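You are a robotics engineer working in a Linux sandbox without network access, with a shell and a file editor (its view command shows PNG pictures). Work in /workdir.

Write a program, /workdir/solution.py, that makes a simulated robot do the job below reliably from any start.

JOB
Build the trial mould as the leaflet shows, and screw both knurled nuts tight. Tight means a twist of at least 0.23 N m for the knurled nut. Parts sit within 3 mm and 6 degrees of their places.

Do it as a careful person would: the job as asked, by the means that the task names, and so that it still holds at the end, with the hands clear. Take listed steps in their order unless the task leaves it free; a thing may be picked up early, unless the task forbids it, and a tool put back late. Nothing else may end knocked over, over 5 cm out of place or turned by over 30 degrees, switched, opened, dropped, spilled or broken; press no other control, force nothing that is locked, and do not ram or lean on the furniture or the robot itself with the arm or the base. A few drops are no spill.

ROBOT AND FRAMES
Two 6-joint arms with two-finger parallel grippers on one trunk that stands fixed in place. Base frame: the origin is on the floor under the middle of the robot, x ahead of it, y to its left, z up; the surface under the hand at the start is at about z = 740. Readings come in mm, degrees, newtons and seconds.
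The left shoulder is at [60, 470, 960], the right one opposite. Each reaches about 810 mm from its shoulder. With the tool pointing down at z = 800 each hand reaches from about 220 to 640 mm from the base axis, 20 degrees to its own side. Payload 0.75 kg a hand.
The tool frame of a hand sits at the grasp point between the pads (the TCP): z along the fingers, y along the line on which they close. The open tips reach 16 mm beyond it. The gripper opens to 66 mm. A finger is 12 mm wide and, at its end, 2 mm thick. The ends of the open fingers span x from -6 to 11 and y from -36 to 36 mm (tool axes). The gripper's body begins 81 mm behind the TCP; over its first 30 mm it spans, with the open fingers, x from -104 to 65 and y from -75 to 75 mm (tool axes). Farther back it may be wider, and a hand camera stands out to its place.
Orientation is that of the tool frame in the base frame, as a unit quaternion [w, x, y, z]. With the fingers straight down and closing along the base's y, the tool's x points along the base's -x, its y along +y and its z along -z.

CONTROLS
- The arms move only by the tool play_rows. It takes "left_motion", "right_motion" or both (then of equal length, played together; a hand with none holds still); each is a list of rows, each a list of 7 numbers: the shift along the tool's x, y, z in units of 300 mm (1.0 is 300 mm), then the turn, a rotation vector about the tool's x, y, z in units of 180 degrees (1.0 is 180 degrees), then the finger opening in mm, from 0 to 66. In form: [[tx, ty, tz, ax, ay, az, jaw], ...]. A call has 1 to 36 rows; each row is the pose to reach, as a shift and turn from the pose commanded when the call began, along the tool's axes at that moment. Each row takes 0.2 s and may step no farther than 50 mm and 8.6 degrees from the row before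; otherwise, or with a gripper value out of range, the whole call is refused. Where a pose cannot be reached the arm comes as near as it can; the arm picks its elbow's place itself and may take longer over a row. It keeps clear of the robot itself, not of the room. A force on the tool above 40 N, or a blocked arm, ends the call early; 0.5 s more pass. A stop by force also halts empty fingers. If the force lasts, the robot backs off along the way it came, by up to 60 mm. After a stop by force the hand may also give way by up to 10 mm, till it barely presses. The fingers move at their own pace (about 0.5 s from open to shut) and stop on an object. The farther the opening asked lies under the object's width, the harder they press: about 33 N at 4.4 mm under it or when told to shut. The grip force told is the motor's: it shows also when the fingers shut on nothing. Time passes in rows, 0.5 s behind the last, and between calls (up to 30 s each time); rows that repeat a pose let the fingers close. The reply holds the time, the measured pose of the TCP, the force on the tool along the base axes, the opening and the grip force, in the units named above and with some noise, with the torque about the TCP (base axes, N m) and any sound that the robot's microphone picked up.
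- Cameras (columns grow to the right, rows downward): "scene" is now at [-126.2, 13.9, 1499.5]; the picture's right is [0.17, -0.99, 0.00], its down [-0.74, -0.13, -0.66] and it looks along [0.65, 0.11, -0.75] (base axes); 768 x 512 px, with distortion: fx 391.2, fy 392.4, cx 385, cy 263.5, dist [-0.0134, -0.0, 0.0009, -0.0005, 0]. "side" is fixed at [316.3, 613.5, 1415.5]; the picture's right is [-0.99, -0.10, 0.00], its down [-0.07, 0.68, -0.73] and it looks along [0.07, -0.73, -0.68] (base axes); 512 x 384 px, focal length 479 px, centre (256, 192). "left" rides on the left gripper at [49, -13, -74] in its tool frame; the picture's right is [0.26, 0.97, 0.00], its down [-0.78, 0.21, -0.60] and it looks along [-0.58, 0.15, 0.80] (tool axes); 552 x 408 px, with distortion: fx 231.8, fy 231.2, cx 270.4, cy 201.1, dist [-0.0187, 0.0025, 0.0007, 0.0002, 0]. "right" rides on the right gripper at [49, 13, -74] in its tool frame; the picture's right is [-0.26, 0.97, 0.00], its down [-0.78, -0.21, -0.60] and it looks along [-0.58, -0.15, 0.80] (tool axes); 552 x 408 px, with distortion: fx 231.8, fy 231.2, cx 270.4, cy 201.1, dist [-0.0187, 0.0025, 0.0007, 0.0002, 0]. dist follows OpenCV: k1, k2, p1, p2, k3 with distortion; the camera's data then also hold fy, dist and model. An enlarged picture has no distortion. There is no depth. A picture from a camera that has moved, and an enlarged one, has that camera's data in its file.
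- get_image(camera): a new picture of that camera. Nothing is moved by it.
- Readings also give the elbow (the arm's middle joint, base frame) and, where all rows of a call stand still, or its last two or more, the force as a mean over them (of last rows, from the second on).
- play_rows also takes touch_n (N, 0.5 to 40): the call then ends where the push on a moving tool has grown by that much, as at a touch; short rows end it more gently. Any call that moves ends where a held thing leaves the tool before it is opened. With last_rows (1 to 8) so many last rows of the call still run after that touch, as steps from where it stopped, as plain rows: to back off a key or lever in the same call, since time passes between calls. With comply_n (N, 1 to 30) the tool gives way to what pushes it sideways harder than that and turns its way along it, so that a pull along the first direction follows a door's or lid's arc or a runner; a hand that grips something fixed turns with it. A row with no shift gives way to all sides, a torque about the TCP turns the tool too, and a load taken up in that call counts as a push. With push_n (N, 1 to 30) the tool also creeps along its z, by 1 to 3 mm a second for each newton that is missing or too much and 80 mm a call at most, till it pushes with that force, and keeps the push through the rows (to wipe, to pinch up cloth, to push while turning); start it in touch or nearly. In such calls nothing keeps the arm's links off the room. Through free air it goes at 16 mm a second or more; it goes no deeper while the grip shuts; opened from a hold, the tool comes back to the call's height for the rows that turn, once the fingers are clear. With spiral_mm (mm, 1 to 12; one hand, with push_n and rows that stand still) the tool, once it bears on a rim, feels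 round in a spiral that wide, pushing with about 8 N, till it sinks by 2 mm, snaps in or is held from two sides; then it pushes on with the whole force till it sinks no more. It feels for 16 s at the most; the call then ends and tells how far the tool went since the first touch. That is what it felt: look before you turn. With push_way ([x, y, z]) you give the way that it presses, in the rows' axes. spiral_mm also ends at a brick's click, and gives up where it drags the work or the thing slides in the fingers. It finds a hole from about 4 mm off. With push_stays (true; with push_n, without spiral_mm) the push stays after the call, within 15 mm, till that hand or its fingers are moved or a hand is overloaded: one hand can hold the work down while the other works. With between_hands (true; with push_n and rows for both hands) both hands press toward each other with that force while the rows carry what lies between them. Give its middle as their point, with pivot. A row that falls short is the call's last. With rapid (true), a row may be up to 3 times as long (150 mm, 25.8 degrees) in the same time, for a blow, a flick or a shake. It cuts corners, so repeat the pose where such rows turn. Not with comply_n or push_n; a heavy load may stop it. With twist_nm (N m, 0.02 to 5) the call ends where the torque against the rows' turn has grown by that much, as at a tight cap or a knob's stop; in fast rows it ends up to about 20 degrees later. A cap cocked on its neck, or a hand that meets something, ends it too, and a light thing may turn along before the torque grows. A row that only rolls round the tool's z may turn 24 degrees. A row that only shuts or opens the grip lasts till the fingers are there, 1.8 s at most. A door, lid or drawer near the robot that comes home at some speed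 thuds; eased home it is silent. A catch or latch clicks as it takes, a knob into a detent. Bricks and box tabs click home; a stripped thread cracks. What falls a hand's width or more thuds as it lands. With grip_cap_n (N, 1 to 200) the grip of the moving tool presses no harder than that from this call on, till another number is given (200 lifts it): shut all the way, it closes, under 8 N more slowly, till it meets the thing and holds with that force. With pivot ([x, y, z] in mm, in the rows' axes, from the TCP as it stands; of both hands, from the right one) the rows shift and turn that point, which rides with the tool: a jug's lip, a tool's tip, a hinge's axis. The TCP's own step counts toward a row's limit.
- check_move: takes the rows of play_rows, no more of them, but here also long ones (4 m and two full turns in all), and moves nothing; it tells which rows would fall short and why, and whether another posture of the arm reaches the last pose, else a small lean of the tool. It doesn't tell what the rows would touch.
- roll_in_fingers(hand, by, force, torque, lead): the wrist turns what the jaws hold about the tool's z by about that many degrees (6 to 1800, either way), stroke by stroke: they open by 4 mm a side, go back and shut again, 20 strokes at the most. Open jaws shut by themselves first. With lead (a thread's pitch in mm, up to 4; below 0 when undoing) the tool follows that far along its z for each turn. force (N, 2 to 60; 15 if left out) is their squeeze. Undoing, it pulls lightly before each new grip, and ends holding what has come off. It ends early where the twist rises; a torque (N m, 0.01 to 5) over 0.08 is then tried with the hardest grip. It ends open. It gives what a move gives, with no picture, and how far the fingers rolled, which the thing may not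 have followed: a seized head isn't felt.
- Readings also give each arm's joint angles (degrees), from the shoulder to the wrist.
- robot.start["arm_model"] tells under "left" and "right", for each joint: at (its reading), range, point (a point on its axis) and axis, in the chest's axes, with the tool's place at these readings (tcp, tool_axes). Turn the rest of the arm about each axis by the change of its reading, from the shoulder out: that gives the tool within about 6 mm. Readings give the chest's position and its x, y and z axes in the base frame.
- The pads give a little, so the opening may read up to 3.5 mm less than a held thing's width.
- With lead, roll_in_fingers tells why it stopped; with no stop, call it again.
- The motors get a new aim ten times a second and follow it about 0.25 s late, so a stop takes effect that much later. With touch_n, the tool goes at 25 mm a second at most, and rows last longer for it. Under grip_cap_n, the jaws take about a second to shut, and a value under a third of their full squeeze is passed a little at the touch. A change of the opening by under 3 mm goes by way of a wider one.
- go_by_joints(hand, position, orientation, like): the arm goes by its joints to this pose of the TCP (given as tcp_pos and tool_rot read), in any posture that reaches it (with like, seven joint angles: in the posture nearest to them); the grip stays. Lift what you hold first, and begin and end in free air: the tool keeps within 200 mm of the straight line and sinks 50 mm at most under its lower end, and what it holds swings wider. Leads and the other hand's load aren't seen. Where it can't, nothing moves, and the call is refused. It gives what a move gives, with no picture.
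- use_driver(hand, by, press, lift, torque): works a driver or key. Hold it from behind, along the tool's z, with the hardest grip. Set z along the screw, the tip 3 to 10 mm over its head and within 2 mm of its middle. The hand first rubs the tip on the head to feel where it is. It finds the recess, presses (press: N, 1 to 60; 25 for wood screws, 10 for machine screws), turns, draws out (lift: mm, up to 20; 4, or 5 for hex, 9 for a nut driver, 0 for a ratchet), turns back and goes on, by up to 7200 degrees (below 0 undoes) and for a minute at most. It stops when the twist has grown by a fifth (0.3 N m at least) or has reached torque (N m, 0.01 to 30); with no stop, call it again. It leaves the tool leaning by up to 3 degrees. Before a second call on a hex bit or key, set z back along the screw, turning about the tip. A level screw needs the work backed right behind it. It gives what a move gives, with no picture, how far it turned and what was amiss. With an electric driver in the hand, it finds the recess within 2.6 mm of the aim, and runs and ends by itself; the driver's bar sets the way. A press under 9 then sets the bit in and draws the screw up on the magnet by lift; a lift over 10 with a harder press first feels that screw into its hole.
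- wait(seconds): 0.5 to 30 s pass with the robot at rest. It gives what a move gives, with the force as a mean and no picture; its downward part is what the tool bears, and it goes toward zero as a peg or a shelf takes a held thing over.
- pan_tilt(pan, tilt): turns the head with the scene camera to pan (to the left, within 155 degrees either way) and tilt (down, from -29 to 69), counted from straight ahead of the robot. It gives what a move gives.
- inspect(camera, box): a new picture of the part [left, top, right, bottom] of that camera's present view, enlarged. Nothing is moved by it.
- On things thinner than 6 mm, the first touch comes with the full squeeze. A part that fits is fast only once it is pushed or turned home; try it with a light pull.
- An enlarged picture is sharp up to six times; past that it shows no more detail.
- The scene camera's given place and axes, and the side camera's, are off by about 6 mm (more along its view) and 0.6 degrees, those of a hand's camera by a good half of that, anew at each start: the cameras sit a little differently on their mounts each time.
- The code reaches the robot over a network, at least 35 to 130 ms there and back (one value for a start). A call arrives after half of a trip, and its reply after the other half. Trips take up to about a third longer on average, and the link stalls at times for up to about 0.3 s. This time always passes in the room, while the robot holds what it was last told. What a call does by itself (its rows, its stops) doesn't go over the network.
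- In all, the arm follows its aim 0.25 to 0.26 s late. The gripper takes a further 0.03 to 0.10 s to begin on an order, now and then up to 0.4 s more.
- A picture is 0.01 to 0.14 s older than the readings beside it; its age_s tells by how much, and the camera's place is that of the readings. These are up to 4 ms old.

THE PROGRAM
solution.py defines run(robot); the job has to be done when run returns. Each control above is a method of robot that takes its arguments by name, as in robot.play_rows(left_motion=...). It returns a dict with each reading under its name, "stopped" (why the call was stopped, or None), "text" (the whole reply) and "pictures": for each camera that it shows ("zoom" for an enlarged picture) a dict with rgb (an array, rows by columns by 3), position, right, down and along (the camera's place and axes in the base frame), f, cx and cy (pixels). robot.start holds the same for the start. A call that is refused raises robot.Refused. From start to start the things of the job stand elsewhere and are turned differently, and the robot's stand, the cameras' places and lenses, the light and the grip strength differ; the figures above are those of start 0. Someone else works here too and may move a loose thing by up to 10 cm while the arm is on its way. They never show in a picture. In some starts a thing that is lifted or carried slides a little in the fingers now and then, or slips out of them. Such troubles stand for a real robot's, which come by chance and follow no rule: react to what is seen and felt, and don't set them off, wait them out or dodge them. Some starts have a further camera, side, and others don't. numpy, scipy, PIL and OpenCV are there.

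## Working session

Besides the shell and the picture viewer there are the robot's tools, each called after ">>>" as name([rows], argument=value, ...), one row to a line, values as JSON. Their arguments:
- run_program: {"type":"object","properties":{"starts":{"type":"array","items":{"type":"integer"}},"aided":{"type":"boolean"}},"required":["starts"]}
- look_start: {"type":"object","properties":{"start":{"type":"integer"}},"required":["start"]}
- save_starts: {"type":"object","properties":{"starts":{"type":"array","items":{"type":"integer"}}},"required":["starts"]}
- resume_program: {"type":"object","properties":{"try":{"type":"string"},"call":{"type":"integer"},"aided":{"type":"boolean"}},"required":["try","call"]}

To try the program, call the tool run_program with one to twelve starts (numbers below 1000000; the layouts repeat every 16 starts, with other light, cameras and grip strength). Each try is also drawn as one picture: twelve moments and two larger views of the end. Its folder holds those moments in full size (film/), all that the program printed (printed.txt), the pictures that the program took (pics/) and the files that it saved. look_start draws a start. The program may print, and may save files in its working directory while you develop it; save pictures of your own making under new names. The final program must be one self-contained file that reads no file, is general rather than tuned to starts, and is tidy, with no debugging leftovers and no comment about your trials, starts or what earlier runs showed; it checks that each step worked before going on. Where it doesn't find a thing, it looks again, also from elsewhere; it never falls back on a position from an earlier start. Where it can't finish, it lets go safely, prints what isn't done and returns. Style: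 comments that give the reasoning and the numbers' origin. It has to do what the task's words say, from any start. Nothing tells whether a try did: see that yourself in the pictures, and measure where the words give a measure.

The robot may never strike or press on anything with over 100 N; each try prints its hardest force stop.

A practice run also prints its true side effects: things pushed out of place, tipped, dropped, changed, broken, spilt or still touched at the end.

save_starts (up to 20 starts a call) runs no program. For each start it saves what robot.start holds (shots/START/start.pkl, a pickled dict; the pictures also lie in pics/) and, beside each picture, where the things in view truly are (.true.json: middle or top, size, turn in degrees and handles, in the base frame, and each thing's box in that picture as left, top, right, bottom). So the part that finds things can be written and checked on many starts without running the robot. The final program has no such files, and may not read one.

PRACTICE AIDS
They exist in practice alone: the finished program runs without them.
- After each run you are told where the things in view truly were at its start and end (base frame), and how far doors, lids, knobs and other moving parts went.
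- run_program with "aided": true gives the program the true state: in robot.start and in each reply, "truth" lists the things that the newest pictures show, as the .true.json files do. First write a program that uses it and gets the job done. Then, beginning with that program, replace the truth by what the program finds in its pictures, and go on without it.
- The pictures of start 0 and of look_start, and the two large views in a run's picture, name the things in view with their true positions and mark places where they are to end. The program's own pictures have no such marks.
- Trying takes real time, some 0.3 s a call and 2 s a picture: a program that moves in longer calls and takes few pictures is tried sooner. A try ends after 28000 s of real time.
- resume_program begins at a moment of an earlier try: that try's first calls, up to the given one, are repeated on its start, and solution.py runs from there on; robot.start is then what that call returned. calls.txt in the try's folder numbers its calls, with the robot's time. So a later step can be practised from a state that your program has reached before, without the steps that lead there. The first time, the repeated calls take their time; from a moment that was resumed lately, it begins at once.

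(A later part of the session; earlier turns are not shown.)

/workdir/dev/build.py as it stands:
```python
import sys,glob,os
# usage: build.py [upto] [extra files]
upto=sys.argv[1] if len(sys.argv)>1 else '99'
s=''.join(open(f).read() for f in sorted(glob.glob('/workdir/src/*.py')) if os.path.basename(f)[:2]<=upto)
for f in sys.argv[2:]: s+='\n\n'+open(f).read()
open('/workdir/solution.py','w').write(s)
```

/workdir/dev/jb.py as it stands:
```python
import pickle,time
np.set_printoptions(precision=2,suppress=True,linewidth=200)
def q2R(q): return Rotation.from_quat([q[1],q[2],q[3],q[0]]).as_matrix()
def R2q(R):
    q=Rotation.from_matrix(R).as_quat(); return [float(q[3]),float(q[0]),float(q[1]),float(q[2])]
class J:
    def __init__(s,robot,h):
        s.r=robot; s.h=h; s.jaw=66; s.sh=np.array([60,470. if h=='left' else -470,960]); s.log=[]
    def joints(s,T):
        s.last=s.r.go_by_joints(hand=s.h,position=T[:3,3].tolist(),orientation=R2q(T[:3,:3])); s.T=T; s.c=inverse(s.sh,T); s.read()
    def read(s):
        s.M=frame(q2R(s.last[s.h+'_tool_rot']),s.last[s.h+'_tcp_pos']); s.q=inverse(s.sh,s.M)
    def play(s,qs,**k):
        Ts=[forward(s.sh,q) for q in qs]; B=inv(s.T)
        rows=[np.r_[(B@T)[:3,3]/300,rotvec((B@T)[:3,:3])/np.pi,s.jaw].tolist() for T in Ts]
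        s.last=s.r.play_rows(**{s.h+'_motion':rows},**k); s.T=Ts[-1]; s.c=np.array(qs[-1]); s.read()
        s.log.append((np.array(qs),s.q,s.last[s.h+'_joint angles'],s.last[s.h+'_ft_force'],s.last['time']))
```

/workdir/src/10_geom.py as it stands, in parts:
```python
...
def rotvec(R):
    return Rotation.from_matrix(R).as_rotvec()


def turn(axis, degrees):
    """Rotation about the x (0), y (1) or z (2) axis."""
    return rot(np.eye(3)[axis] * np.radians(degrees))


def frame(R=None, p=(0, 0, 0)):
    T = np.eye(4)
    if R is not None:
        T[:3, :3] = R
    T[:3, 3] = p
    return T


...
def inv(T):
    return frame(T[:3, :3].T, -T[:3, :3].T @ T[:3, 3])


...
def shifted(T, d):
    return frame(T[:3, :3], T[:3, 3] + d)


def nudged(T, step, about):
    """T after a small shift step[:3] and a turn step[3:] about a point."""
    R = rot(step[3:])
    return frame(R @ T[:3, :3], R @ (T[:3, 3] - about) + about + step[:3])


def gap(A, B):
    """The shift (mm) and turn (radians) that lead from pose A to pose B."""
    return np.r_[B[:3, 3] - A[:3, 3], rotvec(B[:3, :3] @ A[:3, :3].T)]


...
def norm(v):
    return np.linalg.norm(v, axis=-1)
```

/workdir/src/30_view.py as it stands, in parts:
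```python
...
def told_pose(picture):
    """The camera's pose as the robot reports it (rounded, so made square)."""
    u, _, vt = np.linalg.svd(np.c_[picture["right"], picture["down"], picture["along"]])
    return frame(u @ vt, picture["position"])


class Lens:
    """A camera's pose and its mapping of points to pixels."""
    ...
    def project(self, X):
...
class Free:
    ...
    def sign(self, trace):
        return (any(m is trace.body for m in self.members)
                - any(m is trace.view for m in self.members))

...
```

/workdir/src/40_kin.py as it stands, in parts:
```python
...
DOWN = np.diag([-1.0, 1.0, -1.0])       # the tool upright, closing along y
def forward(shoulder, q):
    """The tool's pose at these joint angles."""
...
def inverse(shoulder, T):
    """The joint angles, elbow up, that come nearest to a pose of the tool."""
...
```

```bash
cd /workdir; cat > /tmp/e.py <<'E'
def run(robot):
    a=J(robot,'right')
    T0=frame(turn(2,45)@DOWN,[410,-110,880])
    a.joints(T0); q0=a.c.copy()
    def stat(tag,f,n=10):
        Q=[];G=[]
        for i in range(n):
            f(); Q.append(a.q-q0); G.append(gap(T0,a.M)*[1,1,1,57.3,57.3,57.3])
        print(tag,'q',np.mean(Q,0),np.std(Q,0),'\n     T',np.mean(G,0),np.std(G,0))
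    def line(h,n): return [inverse(a.sh,shifted(T0,[0,0,h*(1-i/n)])) for i in range(1,n+1)]
    up=inverse(a.sh,shifted(T0,[0,0,30]))
    def f(n,hold=0,**k):
        a.play([up,up]); a.play(line(30,n)+[q0]*hold,**k)
    stat('down fast',lambda:f(2))
    stat('down slow',lambda:f(10))
    stat('down slow hold',lambda:f(10,3))
    stat('down touch',lambda:f(10,touch_n=30))
    band=np.array([.4,.8,.3,.1,.1,.35])
    stat('dither',lambda:a.play([q0+band*k*(-1)**(n//2) for n,k in enumerate(np.linspace(2,0,24))]))
    stat('tiny',lambda:(a.play([q0+0.01]),a.play([q0])))
    stat('small',lambda:(a.play([q0+0.1]),a.play([q0])))
    for i in range(12):
        a.play([a.c+[0,0,0,0,.1,0]]); print(a.q-a.c, a.last['right_ft_force'])
E
python3 dev/build.py 40 dev/jb.py /tmp/e.py
```

```text
(no output)
```

>>> run_program(starts=[0], aided=true)

```text
start 0: the program ran to its end; ended at 226 s after 143 calls; force stops 0; side effects: none; picture: runs/009_start0/film.png
truly, at the start (base frame, mm): mould base plate middle [492.0, -22.0, 796.0], turned -83.0 degrees; ejector plate middle [336.0, -62.0, 770.0], turned -94.0 degrees; core plate middle [432.0, 164.0, 749.0], turned -100.0 degrees; cavity plate middle [526.0, 196.0, 750.0], turned 91.0 degrees; riser block middle [296.0, 122.0, 756.0], turned -120.0 degrees; return spring middle [455.0, -141.0, 750.0], turned -136.0 degrees; copper insert middle [291.0, -178.0, 750.0], turned -56.0 degrees; guide bush middle [511.0, -315.0, 753.0], turned -64.0 degrees; riser block middle [285.0, 49.0, 756.0], turned 113.0 degrees; return spring middle [388.0, 7.0, 750.0], turned -142.0 degrees; copper insert middle [368.0, -142.0, 750.0], turned -51.0 degrees; guide bush middle [445.0, -219.0, 753.0], turned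 61.0 degrees; sprue bush middle [513.0, -168.0, 755.0], turned -57.0 degrees; locating ring middle [348.0, -275.0, 745.0], turned -61.0 degrees; knurled nut middle [269.0, -41.0, 748.0], turned 1.0 degrees; knurled nut middle [498.0, -255.0, 748.0], turned 140.0 degrees
truly, at the end (base frame, mm): mould base plate middle [492.0, -22.0, 796.0], turned -83.0 degrees; ejector plate middle [336.0, -62.0, 770.0], turned -94.0 degrees; core plate middle [432.0, 164.0, 749.0], turned -100.0 degrees; cavity plate middle [526.0, 196.0, 750.0], turned 91.0 degrees; riser block middle [296.0, 122.0, 756.0], turned -120.0 degrees; return spring middle [455.0, -141.0, 750.0], turned -136.0 degrees; copper insert middle [291.0, -178.0, 750.0], turned -56.0 degrees; guide bush middle [511.0, -315.0, 753.0], turned -64.0 degrees; riser block middle [285.0, 49.0, 756.0], turned 113.0 degrees; return spring middle [388.0, 7.0, 750.0], turned -142.0 degrees; copper insert middle [368.0, -142.0, 750.0], turned -51.0 degrees; guide bush middle [445.0, -219.0, 753.0], turned 61.0 degrees; sprue bush middle [513.0, -168.0, 755.0], turned -57.0 degrees; locating ring middle [348.0, -275.0, 745.0], turned -61.0 degrees; knurled nut middle [269.0, -41.0, 748.0], turned 1.0 degrees; knurled nut middle [498.0, -255.0, 748.0], turned 140.0 degrees
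down fast q [-0.09  0.43  0.13 -0.01  0.16  0.38] [0.05 0.14 0.27 0.07 0.18 0.06] 
     T [-0.66 -1.93 -4.4  -0.53  0.49 -0.47] [0.51 0.44 0.55 0.05 0.08 0.06]
down slow q [-0.01  0.46  0.11 -0.09  0.1   0.31] [0.01 0.08 0.14 0.   0.08 0.05] 
     T [-0.78 -1.41 -4.51 -0.54  0.4  -0.29] [0.29 0.28 0.36 0.   0.   0.05]
down slow hold q [ 0.03  0.43  0.14 -0.09  0.12  0.26] [0.01 0.11 0.18 0.02 0.12 0.05] 
     T [-1.2  -1.27 -4.42 -0.56  0.41 -0.19] [0.38 0.33 0.55 0.05 0.03 0.04]
down touch q [ 0.03  0.42  0.17 -0.09  0.08  0.14] [0.01 0.11 0.13 0.01 0.07 0.01] 
     T [-1.23 -1.29 -4.51 -0.54  0.41 -0.08] [0.32 0.34 0.41 0.01 0.03 0.  ]
dither q [-0.01  1.2   0.53 -0.03  0.14  0.1 ] [0.05 0.14 0.11 0.07 0.2  0.12] 
     T [ -3.34  -3.78 -13.    -1.36   1.27  -0.1 ] [0.47 0.67 1.   0.17 0.16 0.12]
tiny q [-0.02  1.27  0.26 -0.2   0.35  0.13] [0.02 0.03 0.05 0.02 0.06 0.02] 
     T [ -2.54  -3.77 -12.34  -1.48   1.17  -0.08] [0.14 0.22 0.14 0.02 0.05 0.  ]
small q [0.   1.21 0.48 0.08 0.01 0.13] [0.01 0.05 0.19 0.05 0.12 0.04] 
     T [ -3.27  -2.94 -12.92  -1.17   1.24  -0.15] [0.62 0.45 0.58 0.08 0.1  0.05]
[-0.03  1.23  0.58  0.16 -0.11  0.1 ] [-0.9, 0.5, -1.1]
[-0.04  1.25  0.56  0.16 -0.2   0.09] [0.0, -0.2, -1.4]
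[-0.02  1.17  0.68  0.12 -0.46  0.12] [2.6, 3.6, -0.4]
[-0.01  1.18  0.51  0.02  0.27  0.06] [-4.2, -4.6, -1.1]
[ 0.01  1.14  0.58 -0.01 -0.21  0.09] [1.2, 1.8, -0.4]
[ 0.01  1.14  0.58 -0.01 -0.31  0.09] [1.4, 0.5, -0.7]
[-0.03  1.1   0.64  0.05 -0.59  0.03] [4.9, 3.4, -1.7]
[-0.09  1.21  0.45  0.    0.16 -0.01] [-3.2, -2.6, -0.4]
[-0.07  1.13  0.57 -0.04 -0.08  0.02] [-2.8, -3.3, -0.6]
[-0.07  1.15  0.51 -0.04 -0.14  0.02] [-0.6, 0.5, -0.4]
[-0.01  1.1   0.58 -0.01  0.09  0.07] [-3.8, -3.0, -0.6]
[-0.01  1.15  0.48 -0.01  0.05  0.07] [-0.3, -0.5, 0.0]
```

```bash
cd /workdir
cat > src/50_arm.py <<'E'


# --------------------------------------------------------------------------
# Moving an arm
# --------------------------------------------------------------------------

class Trouble(Exception):
    """A step didn't work out; the text says what was seen."""


class Joints:
    """Brings an arm's readings to given poses.

    A soft joint rests at its command plus a sag, and lags by a band of
    friction against the way it last moved. Both change with posture and load,
    so a small Kalman filter per joint keeps learning them, and every command
    is corrected by them.
    """

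    def __init__(self, robot, hand):
        self.robot, self.hand = robot, hand
        self.side = 1 if hand == "left" else -1
        self.shoulder = (np.array(robot.start["arm_model"][hand]["point"][1])
                         + robot.start["chest position"])
        self.jaw = 66.0
        # Sag and band in degrees, measured at a reach of 500 mm.
        self.lag = np.array([[0, 1.1, 0.4, 0, 0.1, 0], [0.4, 0.75, 0.3, 0.1, 0.1, 0.35]]).T
        self.doubt = np.array([np.diag([s, b]) ** 2 for s, b in zip(
            [0.1, 0.5, 0.5, 0.2, 0.3, 0.1], [0.15, 0.25, 0.15, 0.1, 0.1, 0.15])])
        self.take(robot.start)
        self.command = self.read        # near enough until the first resync
        self.in_step = False

    def take(self, reply):
        w, x, y, z = reply[self.hand + "_tool_rot"]
        self.read = frame(Rotation.from_quat([x, y, z, w]).as_matrix(),
                          reply[self.hand + "_tcp_pos"])
        self.q = inverse(self.shoulder, self.read)
        self.width = reply[self.hand + "_gripper_width"]
        self.force = np.array(reply[self.hand + "_ft_force"])
        self.reply = reply

    def resync(self):
        """Rows count from the commanded pose, which is unknown after a stop;
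        a move by joints to where the arm is, in free air, sets it anew."""
        T = forward(self.shoulder, self.q - self.lag[:, 0])
        x, y, z, w = Rotation.from_matrix(T[:3, :3]).as_quat()
        try:
            self.take(self.robot.go_by_joints(hand=self.hand, position=T[:3, 3].tolist(),
                                              orientation=[w, x, y, z]))
            self.command, self.in_step = T, True
        except self.robot.Refused:
            pass

    def send(self, commands, jaws=None, **options):
        """Plays joint commands as rows. Returns why the robot stopped, if so."""
        jaws = np.full(len(commands), self.jaw) if jaws is None else jaws
        rows, last = [], self.command
        for q, jaw in zip(commands, jaws):
            T = forward(self.shoulder, q)
            step = gap(last, T)
            # A row may step 50 mm and 8.6 degrees.
            n = int(max(norm(step[:3]) / 48, np.degrees(norm(step[3:])) / 8.3)) + 1
            rows += [(nudged(last, step * k / n, last[:3, 3]), jaw) for k in range(1, n + 1)]
            last = T
        for first in range(0, len(rows), 36):
            batch, back = rows[first:first + 36], inv(self.command)
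            motion = [np.r_[(back @ T)[:3, 3] / 300, rotvec((back @ T)[:3, :3]) / np.pi,
                            jaw].tolist() for T, jaw in batch]
            self.take(self.robot.play_rows(**{self.hand + "_motion": motion}, **options))
            self.command, self.jaw = batch[-1][0], batch[-1][1]
            if self.reply["stopped"]:
                self.command = forward(self.shoulder, self.q - self.lag[:, 0])
                self.in_step = False
                return self.reply["stopped"]
        return None

    def follow(self, path, free=True, **options):
        """Leads the readings along a path of joint angles. In free air the
        miss at its end tells about sag and band."""
        path = np.array(path)
        # Less than this is within the scatter of a move, about 0.3 mm.
        least = np.array([0.03, 0.04, 0.06, 0.06, 0.08, 0.2])
        way, at, commands = np.zeros(6), self.q.copy(), []
        for k, q in enumerate(path):
            ahead = path[min(k + 1, len(path) - 1)] - at
            way = np.where(np.abs(ahead) > least, np.sign(ahead), way)
            at = np.where(np.abs(q - at) > least, q, at)
            commands.append(q - self.lag[:, 0] + way * self.lag[:, 1])
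        before = self.q
        stopped = self.send(commands, **options)
        self.unsettle(0.02 + 0.002 * norm(forward(self.shoulder, before)[:3, 3]
                                          - self.read[:3, 3]))
        if free and not stopped:
            for j in np.flatnonzero(way):
                h, P = np.array([1, -way[j]]), self.doubt[j]
                gain = P @ h / (h @ P @ h + [0.05, 0.09, 0.15, 0.08, 0.12, 0.12][j] ** 2)
                self.lag[j] += gain * np.clip(self.q[j] - path[-1, j], -2, 2)
                self.lag[j, 1] = np.clip(self.lag[j, 1], 0, 2.5)
                self.doubt[j] = P - np.outer(gain, h @ P)
        return stopped

    def unsettle(self, degrees):
        """Posture or load have changed, so the sag may have by about this."""
        sag = degrees * np.array([0.2, 1, 1, 0.5, 0.6, 0.2])
        self.doubt[:, 0, 0] += sag ** 2
        self.doubt[:, 1, 1] += (degrees * np.array([0.2, 0.4, 0.3, 0.1, 0.1, 0.1])) ** 2

    def line(self, T, step, start=None):
        """Joint angles along the straight line to T, step mm apart."""
        start = self.read if start is None else start
        d = gap(start, T)
        n = int(max(norm(d[:3]) / step, np.degrees(norm(d[3:])) / min(8, step))) + 1
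        return [inverse(self.shoulder, nudged(start, d * k / n, start[:3, 3]))
                for k in range(1, n + 1)]
E
cat > /tmp/e.py <<'E'
import pickle
np.set_printoptions(precision=2,suppress=True,linewidth=200)
D6=np.array([1,1,1,57.3,57.3,57.3])
def run(robot):
    arms=[Joints(robot,h) for h in('left','right')]
    out={}
    for a in arms:
        T=frame(DOWN,[260,a.side*520,1060]); q=inverse(a.shoulder,T)
        a.follow(np.linspace(a.q,q,8)[1:],free=False); a.resync(); print(a.in_step,gap(T,a.read)*D6)
    robot.pan_tilt(pan=0,tilt=50)
    r=robot.get_image(camera='scene'); out['truth']=r['truth']; out['full']=r['pictures']['scene']
    L=Lens(out['full'],told_pose(out['full']))
    uv=L.project(np.array([[x,y,z] for x in(230,740) for y in(-470,470) for z in(740,)]+[[650,0,860]]))
    lo,hi=uv.min(0),uv.max(0); print(lo,hi)
    out['tiles']=[]
    for u in np.linspace(lo[0],hi[0]-171,3):
        for v in np.linspace(lo[1],hi[1]-114,2):
            out['tiles'].append(robot.inspect(camera='scene',box=[int(u),int(v),int(u)+171,int(v)+114])['pictures']['zoom'])
    out['hand']=[]
    rng=np.random.default_rng(0)
    for a in arms:
        def at(r,az,z,yaw=0,tilt=0):
            az=-a.side*az
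            return frame(turn(2,az)@turn(1,-tilt)@turn(2,yaw)@DOWN,[60+r*np.cos(np.radians(az)),a.side*470+r*np.sin(np.radians(az)),z])
        for k,(T,jaw) in enumerate([(at(480,45,900),66),(at(520,55,890,90),30),(at(540,40,890,-90),5),(at(640,45,900,0,30),66)]):
            a.jaw=jaw
            a.follow(np.linspace(a.q,inverse(a.shoulder,T),14)[1:]); e=[norm(gap(T,a.read)[:3])]
            for i in range(4): a.follow(a.line(T,2)); e.append(norm(gap(T,a.read)[:3]))
            p=robot.get_image(camera=a.hand)['pictures'][a.hand]
            out['hand'].append((a.hand,a.read,a.width,p))
            d=[]
            for i in range(3):
                a.follow(a.line(shifted(T,[0,0,-5*(i+1)]),2)); d.append(gap(shifted(T,[0,0,-5*(i+1)]),a.read)[:3])
            print(a.hand,np.array(e),*d,a.lag.T.ravel())
        T=frame(DOWN,[260,a.side*520,1060]); a.follow(a.line(shifted(a.read,[0,0,60]),30)); a.follow(np.linspace(a.q,inverse(a.shoulder,T),10)[1:])
    pickle.dump(out,open('out.pkl','wb'))
E
python3 dev/build.py 50 /tmp/e.py
```

```text
(no output)
```

>>> run_program(starts=[1,5,6], aided=true)

```text
start 1: the program ran to its end; ended at 107 s after 88 calls; force stops 0; side effects: none; picture: runs/010_start1/film.png
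truly, at the start (base frame, mm): mould base plate middle [510.0, 38.0, 796.0], turned -72.0 degrees; ejector plate middle [323.0, 302.0, 770.0], turned 130.0 degrees; core plate middle [427.0, 258.0, 749.0], turned -98.0 degrees; cavity plate middle [533.0, 228.0, 750.0], turned -77.0 degrees; riser block middle [335.0, 182.0, 756.0], turned -68.0 degrees; return spring middle [292.0, -154.0, 750.0], turned -139.0 degrees; copper insert middle [395.0, -85.0, 750.0], turned -109.0 degrees; guide bush middle [599.0, -209.0, 753.0], turned 84.0 degrees; riser block middle [332.0, -217.0, 756.0], turned 30.0 degrees; return spring middle [388.0, 94.0, 750.0], turned 145.0 degrees; copper insert middle [484.0, -192.0, 750.0], turned -46.0 degrees; guide bush middle [281.0, 73.0, 753.0], turned 140.0 degrees; sprue bush middle [345.0, 63.0, 755.0], turned -110.0 degrees; locating ring middle [294.0, -57.0, 745.0], turned 23.0 degrees; knurled nut middle [463.0, -91.0, 748.0], turned -7.0 degrees; knurled nut middle [336.0, 9.0, 748.0], turned 16.0 degrees
truly, at the end (base frame, mm): mould base plate middle [510.0, 38.0, 796.0], turned -72.0 degrees; ejector plate middle [323.0, 302.0, 770.0], turned 130.0 degrees; core plate middle [427.0, 258.0, 749.0], turned -98.0 degrees; cavity plate middle [533.0, 228.0, 750.0], turned -77.0 degrees; riser block middle [335.0, 182.0, 756.0], turned -68.0 degrees; return spring middle [292.0, -154.0, 750.0], turned -139.0 degrees; copper insert middle [395.0, -85.0, 750.0], turned -109.0 degrees; guide bush middle [599.0, -209.0, 753.0], turned 84.0 degrees; riser block middle [332.0, -217.0, 756.0], turned 30.0 degrees; return spring middle [388.0, 94.0, 750.0], turned 145.0 degrees; copper insert middle [484.0, -192.0, 750.0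], turned -46.0 degrees; guide bush middle [281.0, 73.0, 753.0], turned 140.0 degrees; sprue bush middle [345.0, 63.0, 755.0], turned -110.0 degrees; locating ring middle [294.0, -57.0, 745.0], turned 23.0 degrees; knurled nut middle [463.0, -91.0, 748.0], turned -7.0 degrees; knurled nut middle [336.0, 9.0, 748.0], turned 16.0 degrees
True [-2.7   0.9   6.8   0.   -2.86 -0.11]
True [-3.3  -0.6   5.2   0.69 -2.41 -0.23]
[142.35 185.26] [626.37 374.47]
left [6.68 3.95 4.08 2.19 3.91] [-0.81  0.31 -0.3 ] [-1.01  0.41 -1.5 ] [-1.31  1.01 -1.1 ] [ 0.04  1.21  0.74  0.01 -0.21  0.15  0.24  0.82  0.74  0.04  0.31  0.42]
left [1.96 3.   2.04 1.28 1.5 ] [-0.46  0.36 -1.  ] [ 0.04 -0.34  0.8 ] [-0.26  0.06 -1.3 ] [-0.01  1.08  0.8  -0.   -0.15  0.13  0.28  0.77  0.46  0.1   0.1   0.37]
left [1.76 1.65 1.01 1.82 0.76] [-1.06  0.81 -1.3 ] [ 0.24 -0.09 -0.3 ] [0.04 0.01 0.2 ] [0.07 1.26 0.64 0.03 0.01 0.12 0.29 0.88 0.46 0.09 0.13 0.38]
left [8.17 3.49 3.29 1.48 1.1 ] [ 0.45 -0.15  0.5 ] [ 1.15 -0.75  0.7 ] [ 0.55 -0.25  0.3 ] [-0.    1.33  0.92 -0.03 -0.13  0.01  0.28  0.89  0.27  0.06  0.16  0.37]
right [2.67 2.7  2.47 1.23 1.8 ] [ 0.89  1.29 -1.3 ] [1.49 1.99 2.8 ] [-0.21 -0.01 -1.1 ] [-0.1   1.06  0.52 -0.05  0.11  0.11  0.21  0.71  0.42  0.    0.2   0.45]
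right [2.47 1.69 0.67 0.48 0.72] [ 0.54  0.74 -0.1 ] [-0.06  0.04 -0.7 ] [-0.06  0.14 -0.3 ] [ 0.05  1.16  0.62 -0.12 -0.04  0.09  0.22  0.74  0.44  0.01  0.13  0.45]
right [1.56 1.47 1.03 0.96 0.3 ] [ 0.14 -0.21  0.5 ] [ 0.64  0.09 -1.  ] [ 0.04 -0.51 -0.9 ] [ 0.01  1.11  0.95 -0.09 -0.4   0.15  0.24  0.8   0.4   0.05  0.1   0.45]
right [2.27 1.5  1.66 3.05 1.78] [ 1.95 -0.15  1.5 ] [0.75 1.05 1.8 ] [-0.35 -0.05  0.9 ] [-0.05  1.36  0.51  0.04  0.14 -0.01  0.34  0.79  0.32  0.04  0.06  0.45]

start 5: the program ran to its end; ended at 109 s after 88 calls; force stops 0; side effects: none; picture: runs/010_start5/film.png
truly, at the start (base frame, mm): mould base plate middle [614.0, -75.0, 796.0], turned -94.0 degrees; ejector plate middle [399.0, 122.0, 770.0], turned -63.0 degrees; core plate middle [515.0, 108.0, 749.0], turned -114.0 degrees; cavity plate middle [643.0, 121.0, 750.0], turned -82.0 degrees; riser block middle [417.0, -58.0, 756.0], turned -94.0 degrees; return spring middle [485.0, -154.0, 750.0], turned -1.0 degrees; copper insert middle [528.0, -47.0, 750.0], turned -129.0 degrees; guide bush middle [519.0, -214.0, 753.0], turned 81.0 degrees; riser block middle [611.0, -221.0, 756.0], turned -63.0 degrees; return spring middle [470.0, -192.0, 750.0], turned -96.0 degrees; copper insert middle [635.0, -348.0, 750.0], turned -78.0 degrees; guide bush middle [378.0, -292.0, 753.0], turned -82.0 degrees; sprue bush middle [528.0, -276.0, 755.0], turned 149.0 degrees; locating ring middle [452.0, -304.0, 745.0], turned -114.0 degrees; knurled nut middle [544.0, -365.0, 748.0], turned 170.0 degrees; knurled nut middle [408.0, -180.0, 748.0], turned 104.0 degrees
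truly, at the end (base frame, mm): mould base plate middle [614.0, -75.0, 796.0], turned -94.0 degrees; ejector plate middle [399.0, 122.0, 770.0], turned -63.0 degrees; core plate middle [515.0, 108.0, 749.0], turned -114.0 degrees; cavity plate middle [643.0, 121.0, 750.0], turned -82.0 degrees; riser block middle [417.0, -58.0, 756.0], turned -94.0 degrees; return spring middle [485.0, -154.0, 750.0], turned -1.0 degrees; copper insert middle [528.0, -47.0, 750.0], turned -129.0 degrees; guide bush middle [519.0, -214.0, 753.0], turned 81.0 degrees; riser block middle [611.0, -221.0, 756.0], turned -63.0 degrees; return spring middle [470.0, -192.0, 750.0], turned -96.0 degrees; copper insert middle [635.0, -348.0, 750.0], turned -78.0 degrees; guide bush middle [378.0, -292.0, 753.0], turned -82.0 degrees; sprue bush middle [528.0, -276.0, 755.0], turned 149.0 degrees; locating ring middle [452.0, -304.0, 745.0], turned -114.0 degrees; knurled nut middle [544.0, -365.0, 748.0], turned 170.0 degrees; knurled nut middle [408.0, -180.0, 748.0], turned 104.0 degrees
True [-2.5   0.4   3.7  -1.03 -2.18  0.23]
True [-3.9  -1.2   6.2   0.69 -2.18 -0.11]
[201.56 203.58] [567.17 346.54]
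left [3.94 1.31 0.84 0.79 2.31] [ 0.49  0.41 -0.2 ] [ 0.99 -0.09  0.  ] [0.39 0.61 0.4 ] [-0.08  1.17  0.56  0.   -0.1  -0.07  0.21  0.76  0.28  0.16  0.13  0.32]
left [2.04 1.04 0.81 0.75 0.68] [ 0.44 -0.04  1.3 ] [ 0.44 -0.04  0.9 ] [ 0.64 -0.24 -0.9 ] [-0.03  1.18  0.66 -0.05 -0.09  0.02  0.25  0.81  0.2   0.12  0.02  0.35]
left [2.5  1.37 2.49 0.64 0.67] [ 0.54 -0.29 -0.4 ] [0.94 0.01 0.4 ] [0.24 0.31 0.4 ] [-0.    1.46  0.33  0.03  0.16  0.01  0.25  0.77  0.44  0.12  0.1   0.36]
left [4.75 2.55 0.49 0.61 0.85] [-0.25  0.05  0.4 ] [-0.25  0.05  1.7 ] [ 0.45 -0.15  1.  ] [0.05 1.33 0.74 0.05 0.08 0.02 0.31 0.79 0.31 0.08 0.06 0.37]
right [3.   2.16 1.02 1.67 1.06] [1.99 1.39 0.9 ] [1.09 0.39 0.4 ] [1.29 0.59 0.5 ] [0.07 1.18 0.35 0.03 0.08 0.01 0.24 0.74 0.31 0.1  0.19 0.35]
right [3.17 2.31 1.53 2.79 0.95] [0.14 0.34 1.1 ] [0.74 0.14 0.1 ] [0.44 0.44 0.2 ] [ 0.05  1.37  0.25 -0.01  0.16  0.06  0.3   0.83  0.25  0.13  0.13  0.4 ]
right [3.52 0.37 2.31 2.59 1.17] [ 0.14 -0.91 -1.1 ] [ 0.84 -0.51 -0.8 ] [-0.06  0.49 -3.3 ] [ 0.06  1.48  0.5  -0.07  0.06  0.11  0.3   0.94  0.49  0.25  0.13  0.41]
right [2.18 2.09 0.94 1.55 1.48] [0.75 0.15 0.8 ] [-0.15 -0.05 -1.4 ] [0.65 0.35 0.2 ] [ 0.03  1.37  0.67 -0.18  0.15  0.21  0.32  0.89  0.46  0.13  0.13  0.35]

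start 6: the program ran to its end; ended at 112 s after 88 calls; force stops 0; side effects: none; picture: runs/010_start6/film.png
truly, at the start (base frame, mm): mould base plate middle [571.0, 174.0, 796.0], turned 90.0 degrees; ejector plate middle [388.0, 382.0, 770.0], turned -90.0 degrees; core plate middle [481.0, 402.0, 749.0], turned -99.0 degrees; cavity plate middle [585.0, 377.0, 750.0], turned -79.0 degrees; riser block middle [360.0, 241.0, 756.0], turned -23.0 degrees; return spring middle [494.0, 208.0, 750.0], turned 53.0 degrees; copper insert middle [421.0, 280.0, 750.0], turned -45.0 degrees; guide bush middle [605.0, 37.0, 753.0], turned 39.0 degrees; riser block middle [315.0, 406.0, 756.0], turned -14.0 degrees; return spring middle [333.0, -93.0, 750.0], turned 65.0 degrees; copper insert middle [369.0, 161.0, 750.0], turned 67.0 degrees; guide bush middle [361.0, 66.0, 753.0], turned 49.0 degrees; sprue bush middle [460.0, -22.0, 755.0], turned 116.0 degrees; locating ring middle [445.0, 72.0, 745.0], turned -43.0 degrees; knurled nut middle [583.0, -43.0, 748.0], turned 21.0 degrees; knurled nut middle [527.0, 19.0, 748.0], turned 106.0 degrees
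truly, at the end (base frame, mm): mould base plate middle [571.0, 174.0, 796.0], turned 90.0 degrees; ejector plate middle [388.0, 382.0, 770.0], turned -90.0 degrees; core plate middle [481.0, 402.0, 749.0], turned -99.0 degrees; cavity plate middle [585.0, 377.0, 750.0], turned -79.0 degrees; riser block middle [360.0, 241.0, 756.0], turned -23.0 degrees; return spring middle [494.0, 208.0, 750.0], turned 53.0 degrees; copper insert middle [421.0, 280.0, 750.0], turned -45.0 degrees; guide bush middle [605.0, 37.0, 753.0], turned 39.0 degrees; riser block middle [315.0, 406.0, 756.0], turned -14.0 degrees; return spring middle [333.0, -93.0, 750.0], turned 65.0 degrees; copper insert middle [369.0, 161.0, 750.0], turned 67.0 degrees; guide bush middle [361.0, 66.0, 753.0], turned 49.0 degrees; sprue bush middle [460.0, -22.0, 755.0], turned 116.0 degrees; locating ring middle [445.0, 72.0, 745.0], turned -43.0 degrees; knurled nut middle [583.0, -43.0, 748.0], turned 21.0 degrees; knurled nut middle [527.0, 19.0, 748.0], turned 106.0 degrees
True [-3.5   2.   10.7  -0.11 -2.64  0.11]
True [-4.2  -1.    4.2   0.69 -2.18 -0.34]
[164.93 191.5 ] [602.79 363.15]
left [4.49 2.57 3.95 1.63 0.63] [-0.11 -0.39 -1.5 ] [-0.11 -0.29 -1.2 ] [-0.01 -0.39  1.2 ] [-0.05  1.16  0.6   0.04 -0.05 -0.09  0.33  0.79  0.56  0.09  0.22  0.3 ]
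left [1.21 1.39 1.23 0.88 1.17] [-0.16  0.76 -1.3 ] [-0.16  0.96 -1.  ] [ 0.14  0.06 -0.1 ] [-0.08  1.15  0.66 -0.06  0.04 -0.07  0.37  0.78  0.54  0.1   0.19  0.31]
left [2.92 3.22 0.88 0.9  0.71] [ 0.44 -0.49 -0.8 ] [-0.86  0.51 -1.9 ] [-0.76  0.41 -3.4 ] [ 0.06  1.31  0.69 -0.06 -0.11 -0.1   0.32  0.73  0.45  0.07  0.09  0.34]
left [2.79 1.89 2.31 2.59 0.19] [-0.55  0.85 -1.9 ] [1.35 0.05 2.4 ] [-0.45 -0.35  1.6 ] [0.02 1.27 0.86 0.04 0.02 0.02 0.4  0.86 0.37 0.17 0.08 0.46]
right [4.7  1.5  3.36 0.82 1.42] [-0.41 -1.11 -0.5 ] [ 0.39 -0.21  1.  ] [0.59 0.09 1.9 ] [ 0.09  1.26  0.5  -0.02  0.09 -0.05  0.25  0.68  0.48  0.1   0.14  0.37]
right [3.07 1.84 3.59 0.81 1.62] [ 0.14 -2.56 -3.2 ] [ 1.34  0.94 -1.  ] [0.74 1.04 0.7 ] [ 0.05  1.1   0.97 -0.04 -0.2   0.01  0.32  0.81  0.34  0.13  0.03  0.45]
right [2.02 2.44 1.39 1.67 0.98] [1.34 0.89 1.3 ] [ 0.94  0.59 -0.5 ] [1.14 0.69 2.  ] [-0.03  1.39  0.32 -0.11  0.27  0.05  0.28  0.69  0.44  0.1   0.04  0.48]
right [4.57 2.94 2.27 2.04 1.62] [0.05 0.95 3.  ] [-0.05  0.25  2.9 ] [-1.05 -0.75 -1.7 ] [ 0.    1.28  0.73 -0.04  0.15  0.06  0.33  0.74  0.27  0.06  0.07  0.42]
```

```bash
cd /workdir; ls runs | tail -3; cat runs/010_start1/printed.txt
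```

```text
010_start1
010_start5
010_start6
True [-2.7   0.9   6.8   0.   -2.86 -0.11]
True [-3.3  -0.6   5.2   0.69 -2.41 -0.23]
[142.35 185.26] [626.37 374.47]
left [6.68 3.95 4.08 2.19 3.91] [-0.81  0.31 -0.3 ] [-1.01  0.41 -1.5 ] [-1.31  1.01 -1.1 ] [ 0.04  1.21  0.74  0.01 -0.21  0.15  0.24  0.82  0.74  0.04  0.31  0.42]
left [1.96 3.   2.04 1.28 1.5 ] [-0.46  0.36 -1.  ] [ 0.04 -0.34  0.8 ] [-0.26  0.06 -1.3 ] [-0.01  1.08  0.8  -0.   -0.15  0.13  0.28  0.77  0.46  0.1   0.1   0.37]
left [1.76 1.65 1.01 1.82 0.76] [-1.06  0.81 -1.3 ] [ 0.24 -0.09 -0.3 ] [0.04 0.01 0.2 ] [0.07 1.26 0.64 0.03 0.01 0.12 0.29 0.88 0.46 0.09 0.13 0.38]
left [8.17 3.49 3.29 1.48 1.1 ] [ 0.45 -0.15  0.5 ] [ 1.15 -0.75  0.7 ] [ 0.55 -0.25  0.3 ] [-0.    1.33  0.92 -0.03 -0.13  0.01  0.28  0.89  0.27  0.06  0.16  0.37]
right [2.67 2.7  2.47 1.23 1.8 ] [ 0.89  1.29 -1.3 ] [1.49 1.99 2.8 ] [-0.21 -0.01 -1.1 ] [-0.1   1.06  0.52 -0.05  0.11  0.11  0.21  0.71  0.42  0.    0.2   0.45]
right [2.47 1.69 0.67 0.48 0.72] [ 0.54  0.74 -0.1 ] [-0.06  0.04 -0.7 ] [-0.06  0.14 -0.3 ] [ 0.05  1.16  0.62 -0.12 -0.04  0.09  0.22  0.74  0.44  0.01  0.13  0.45]
right [1.56 1.47 1.03 0.96 0.3 ] [ 0.14 -0.21  0.5 ] [ 0.64  0.09 -1.  ] [ 0.04 -0.51 -0.9 ] [ 0.01  1.11  0.95 -0.09 -0.4   0.15  0.24  0.8   0.4   0.05  0.1   0.45]
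right [2.27 1.5  1.66 3.05 1.78] [ 1.95 -0.15  1.5 ] [0.75 1.05 1.8 ] [-0.35 -0.05  0.9 ] [-0.05  1.36  0.51  0.04  0.14 -0.01  0.34  0.79  0.32  0.04  0.06  0.45]
```

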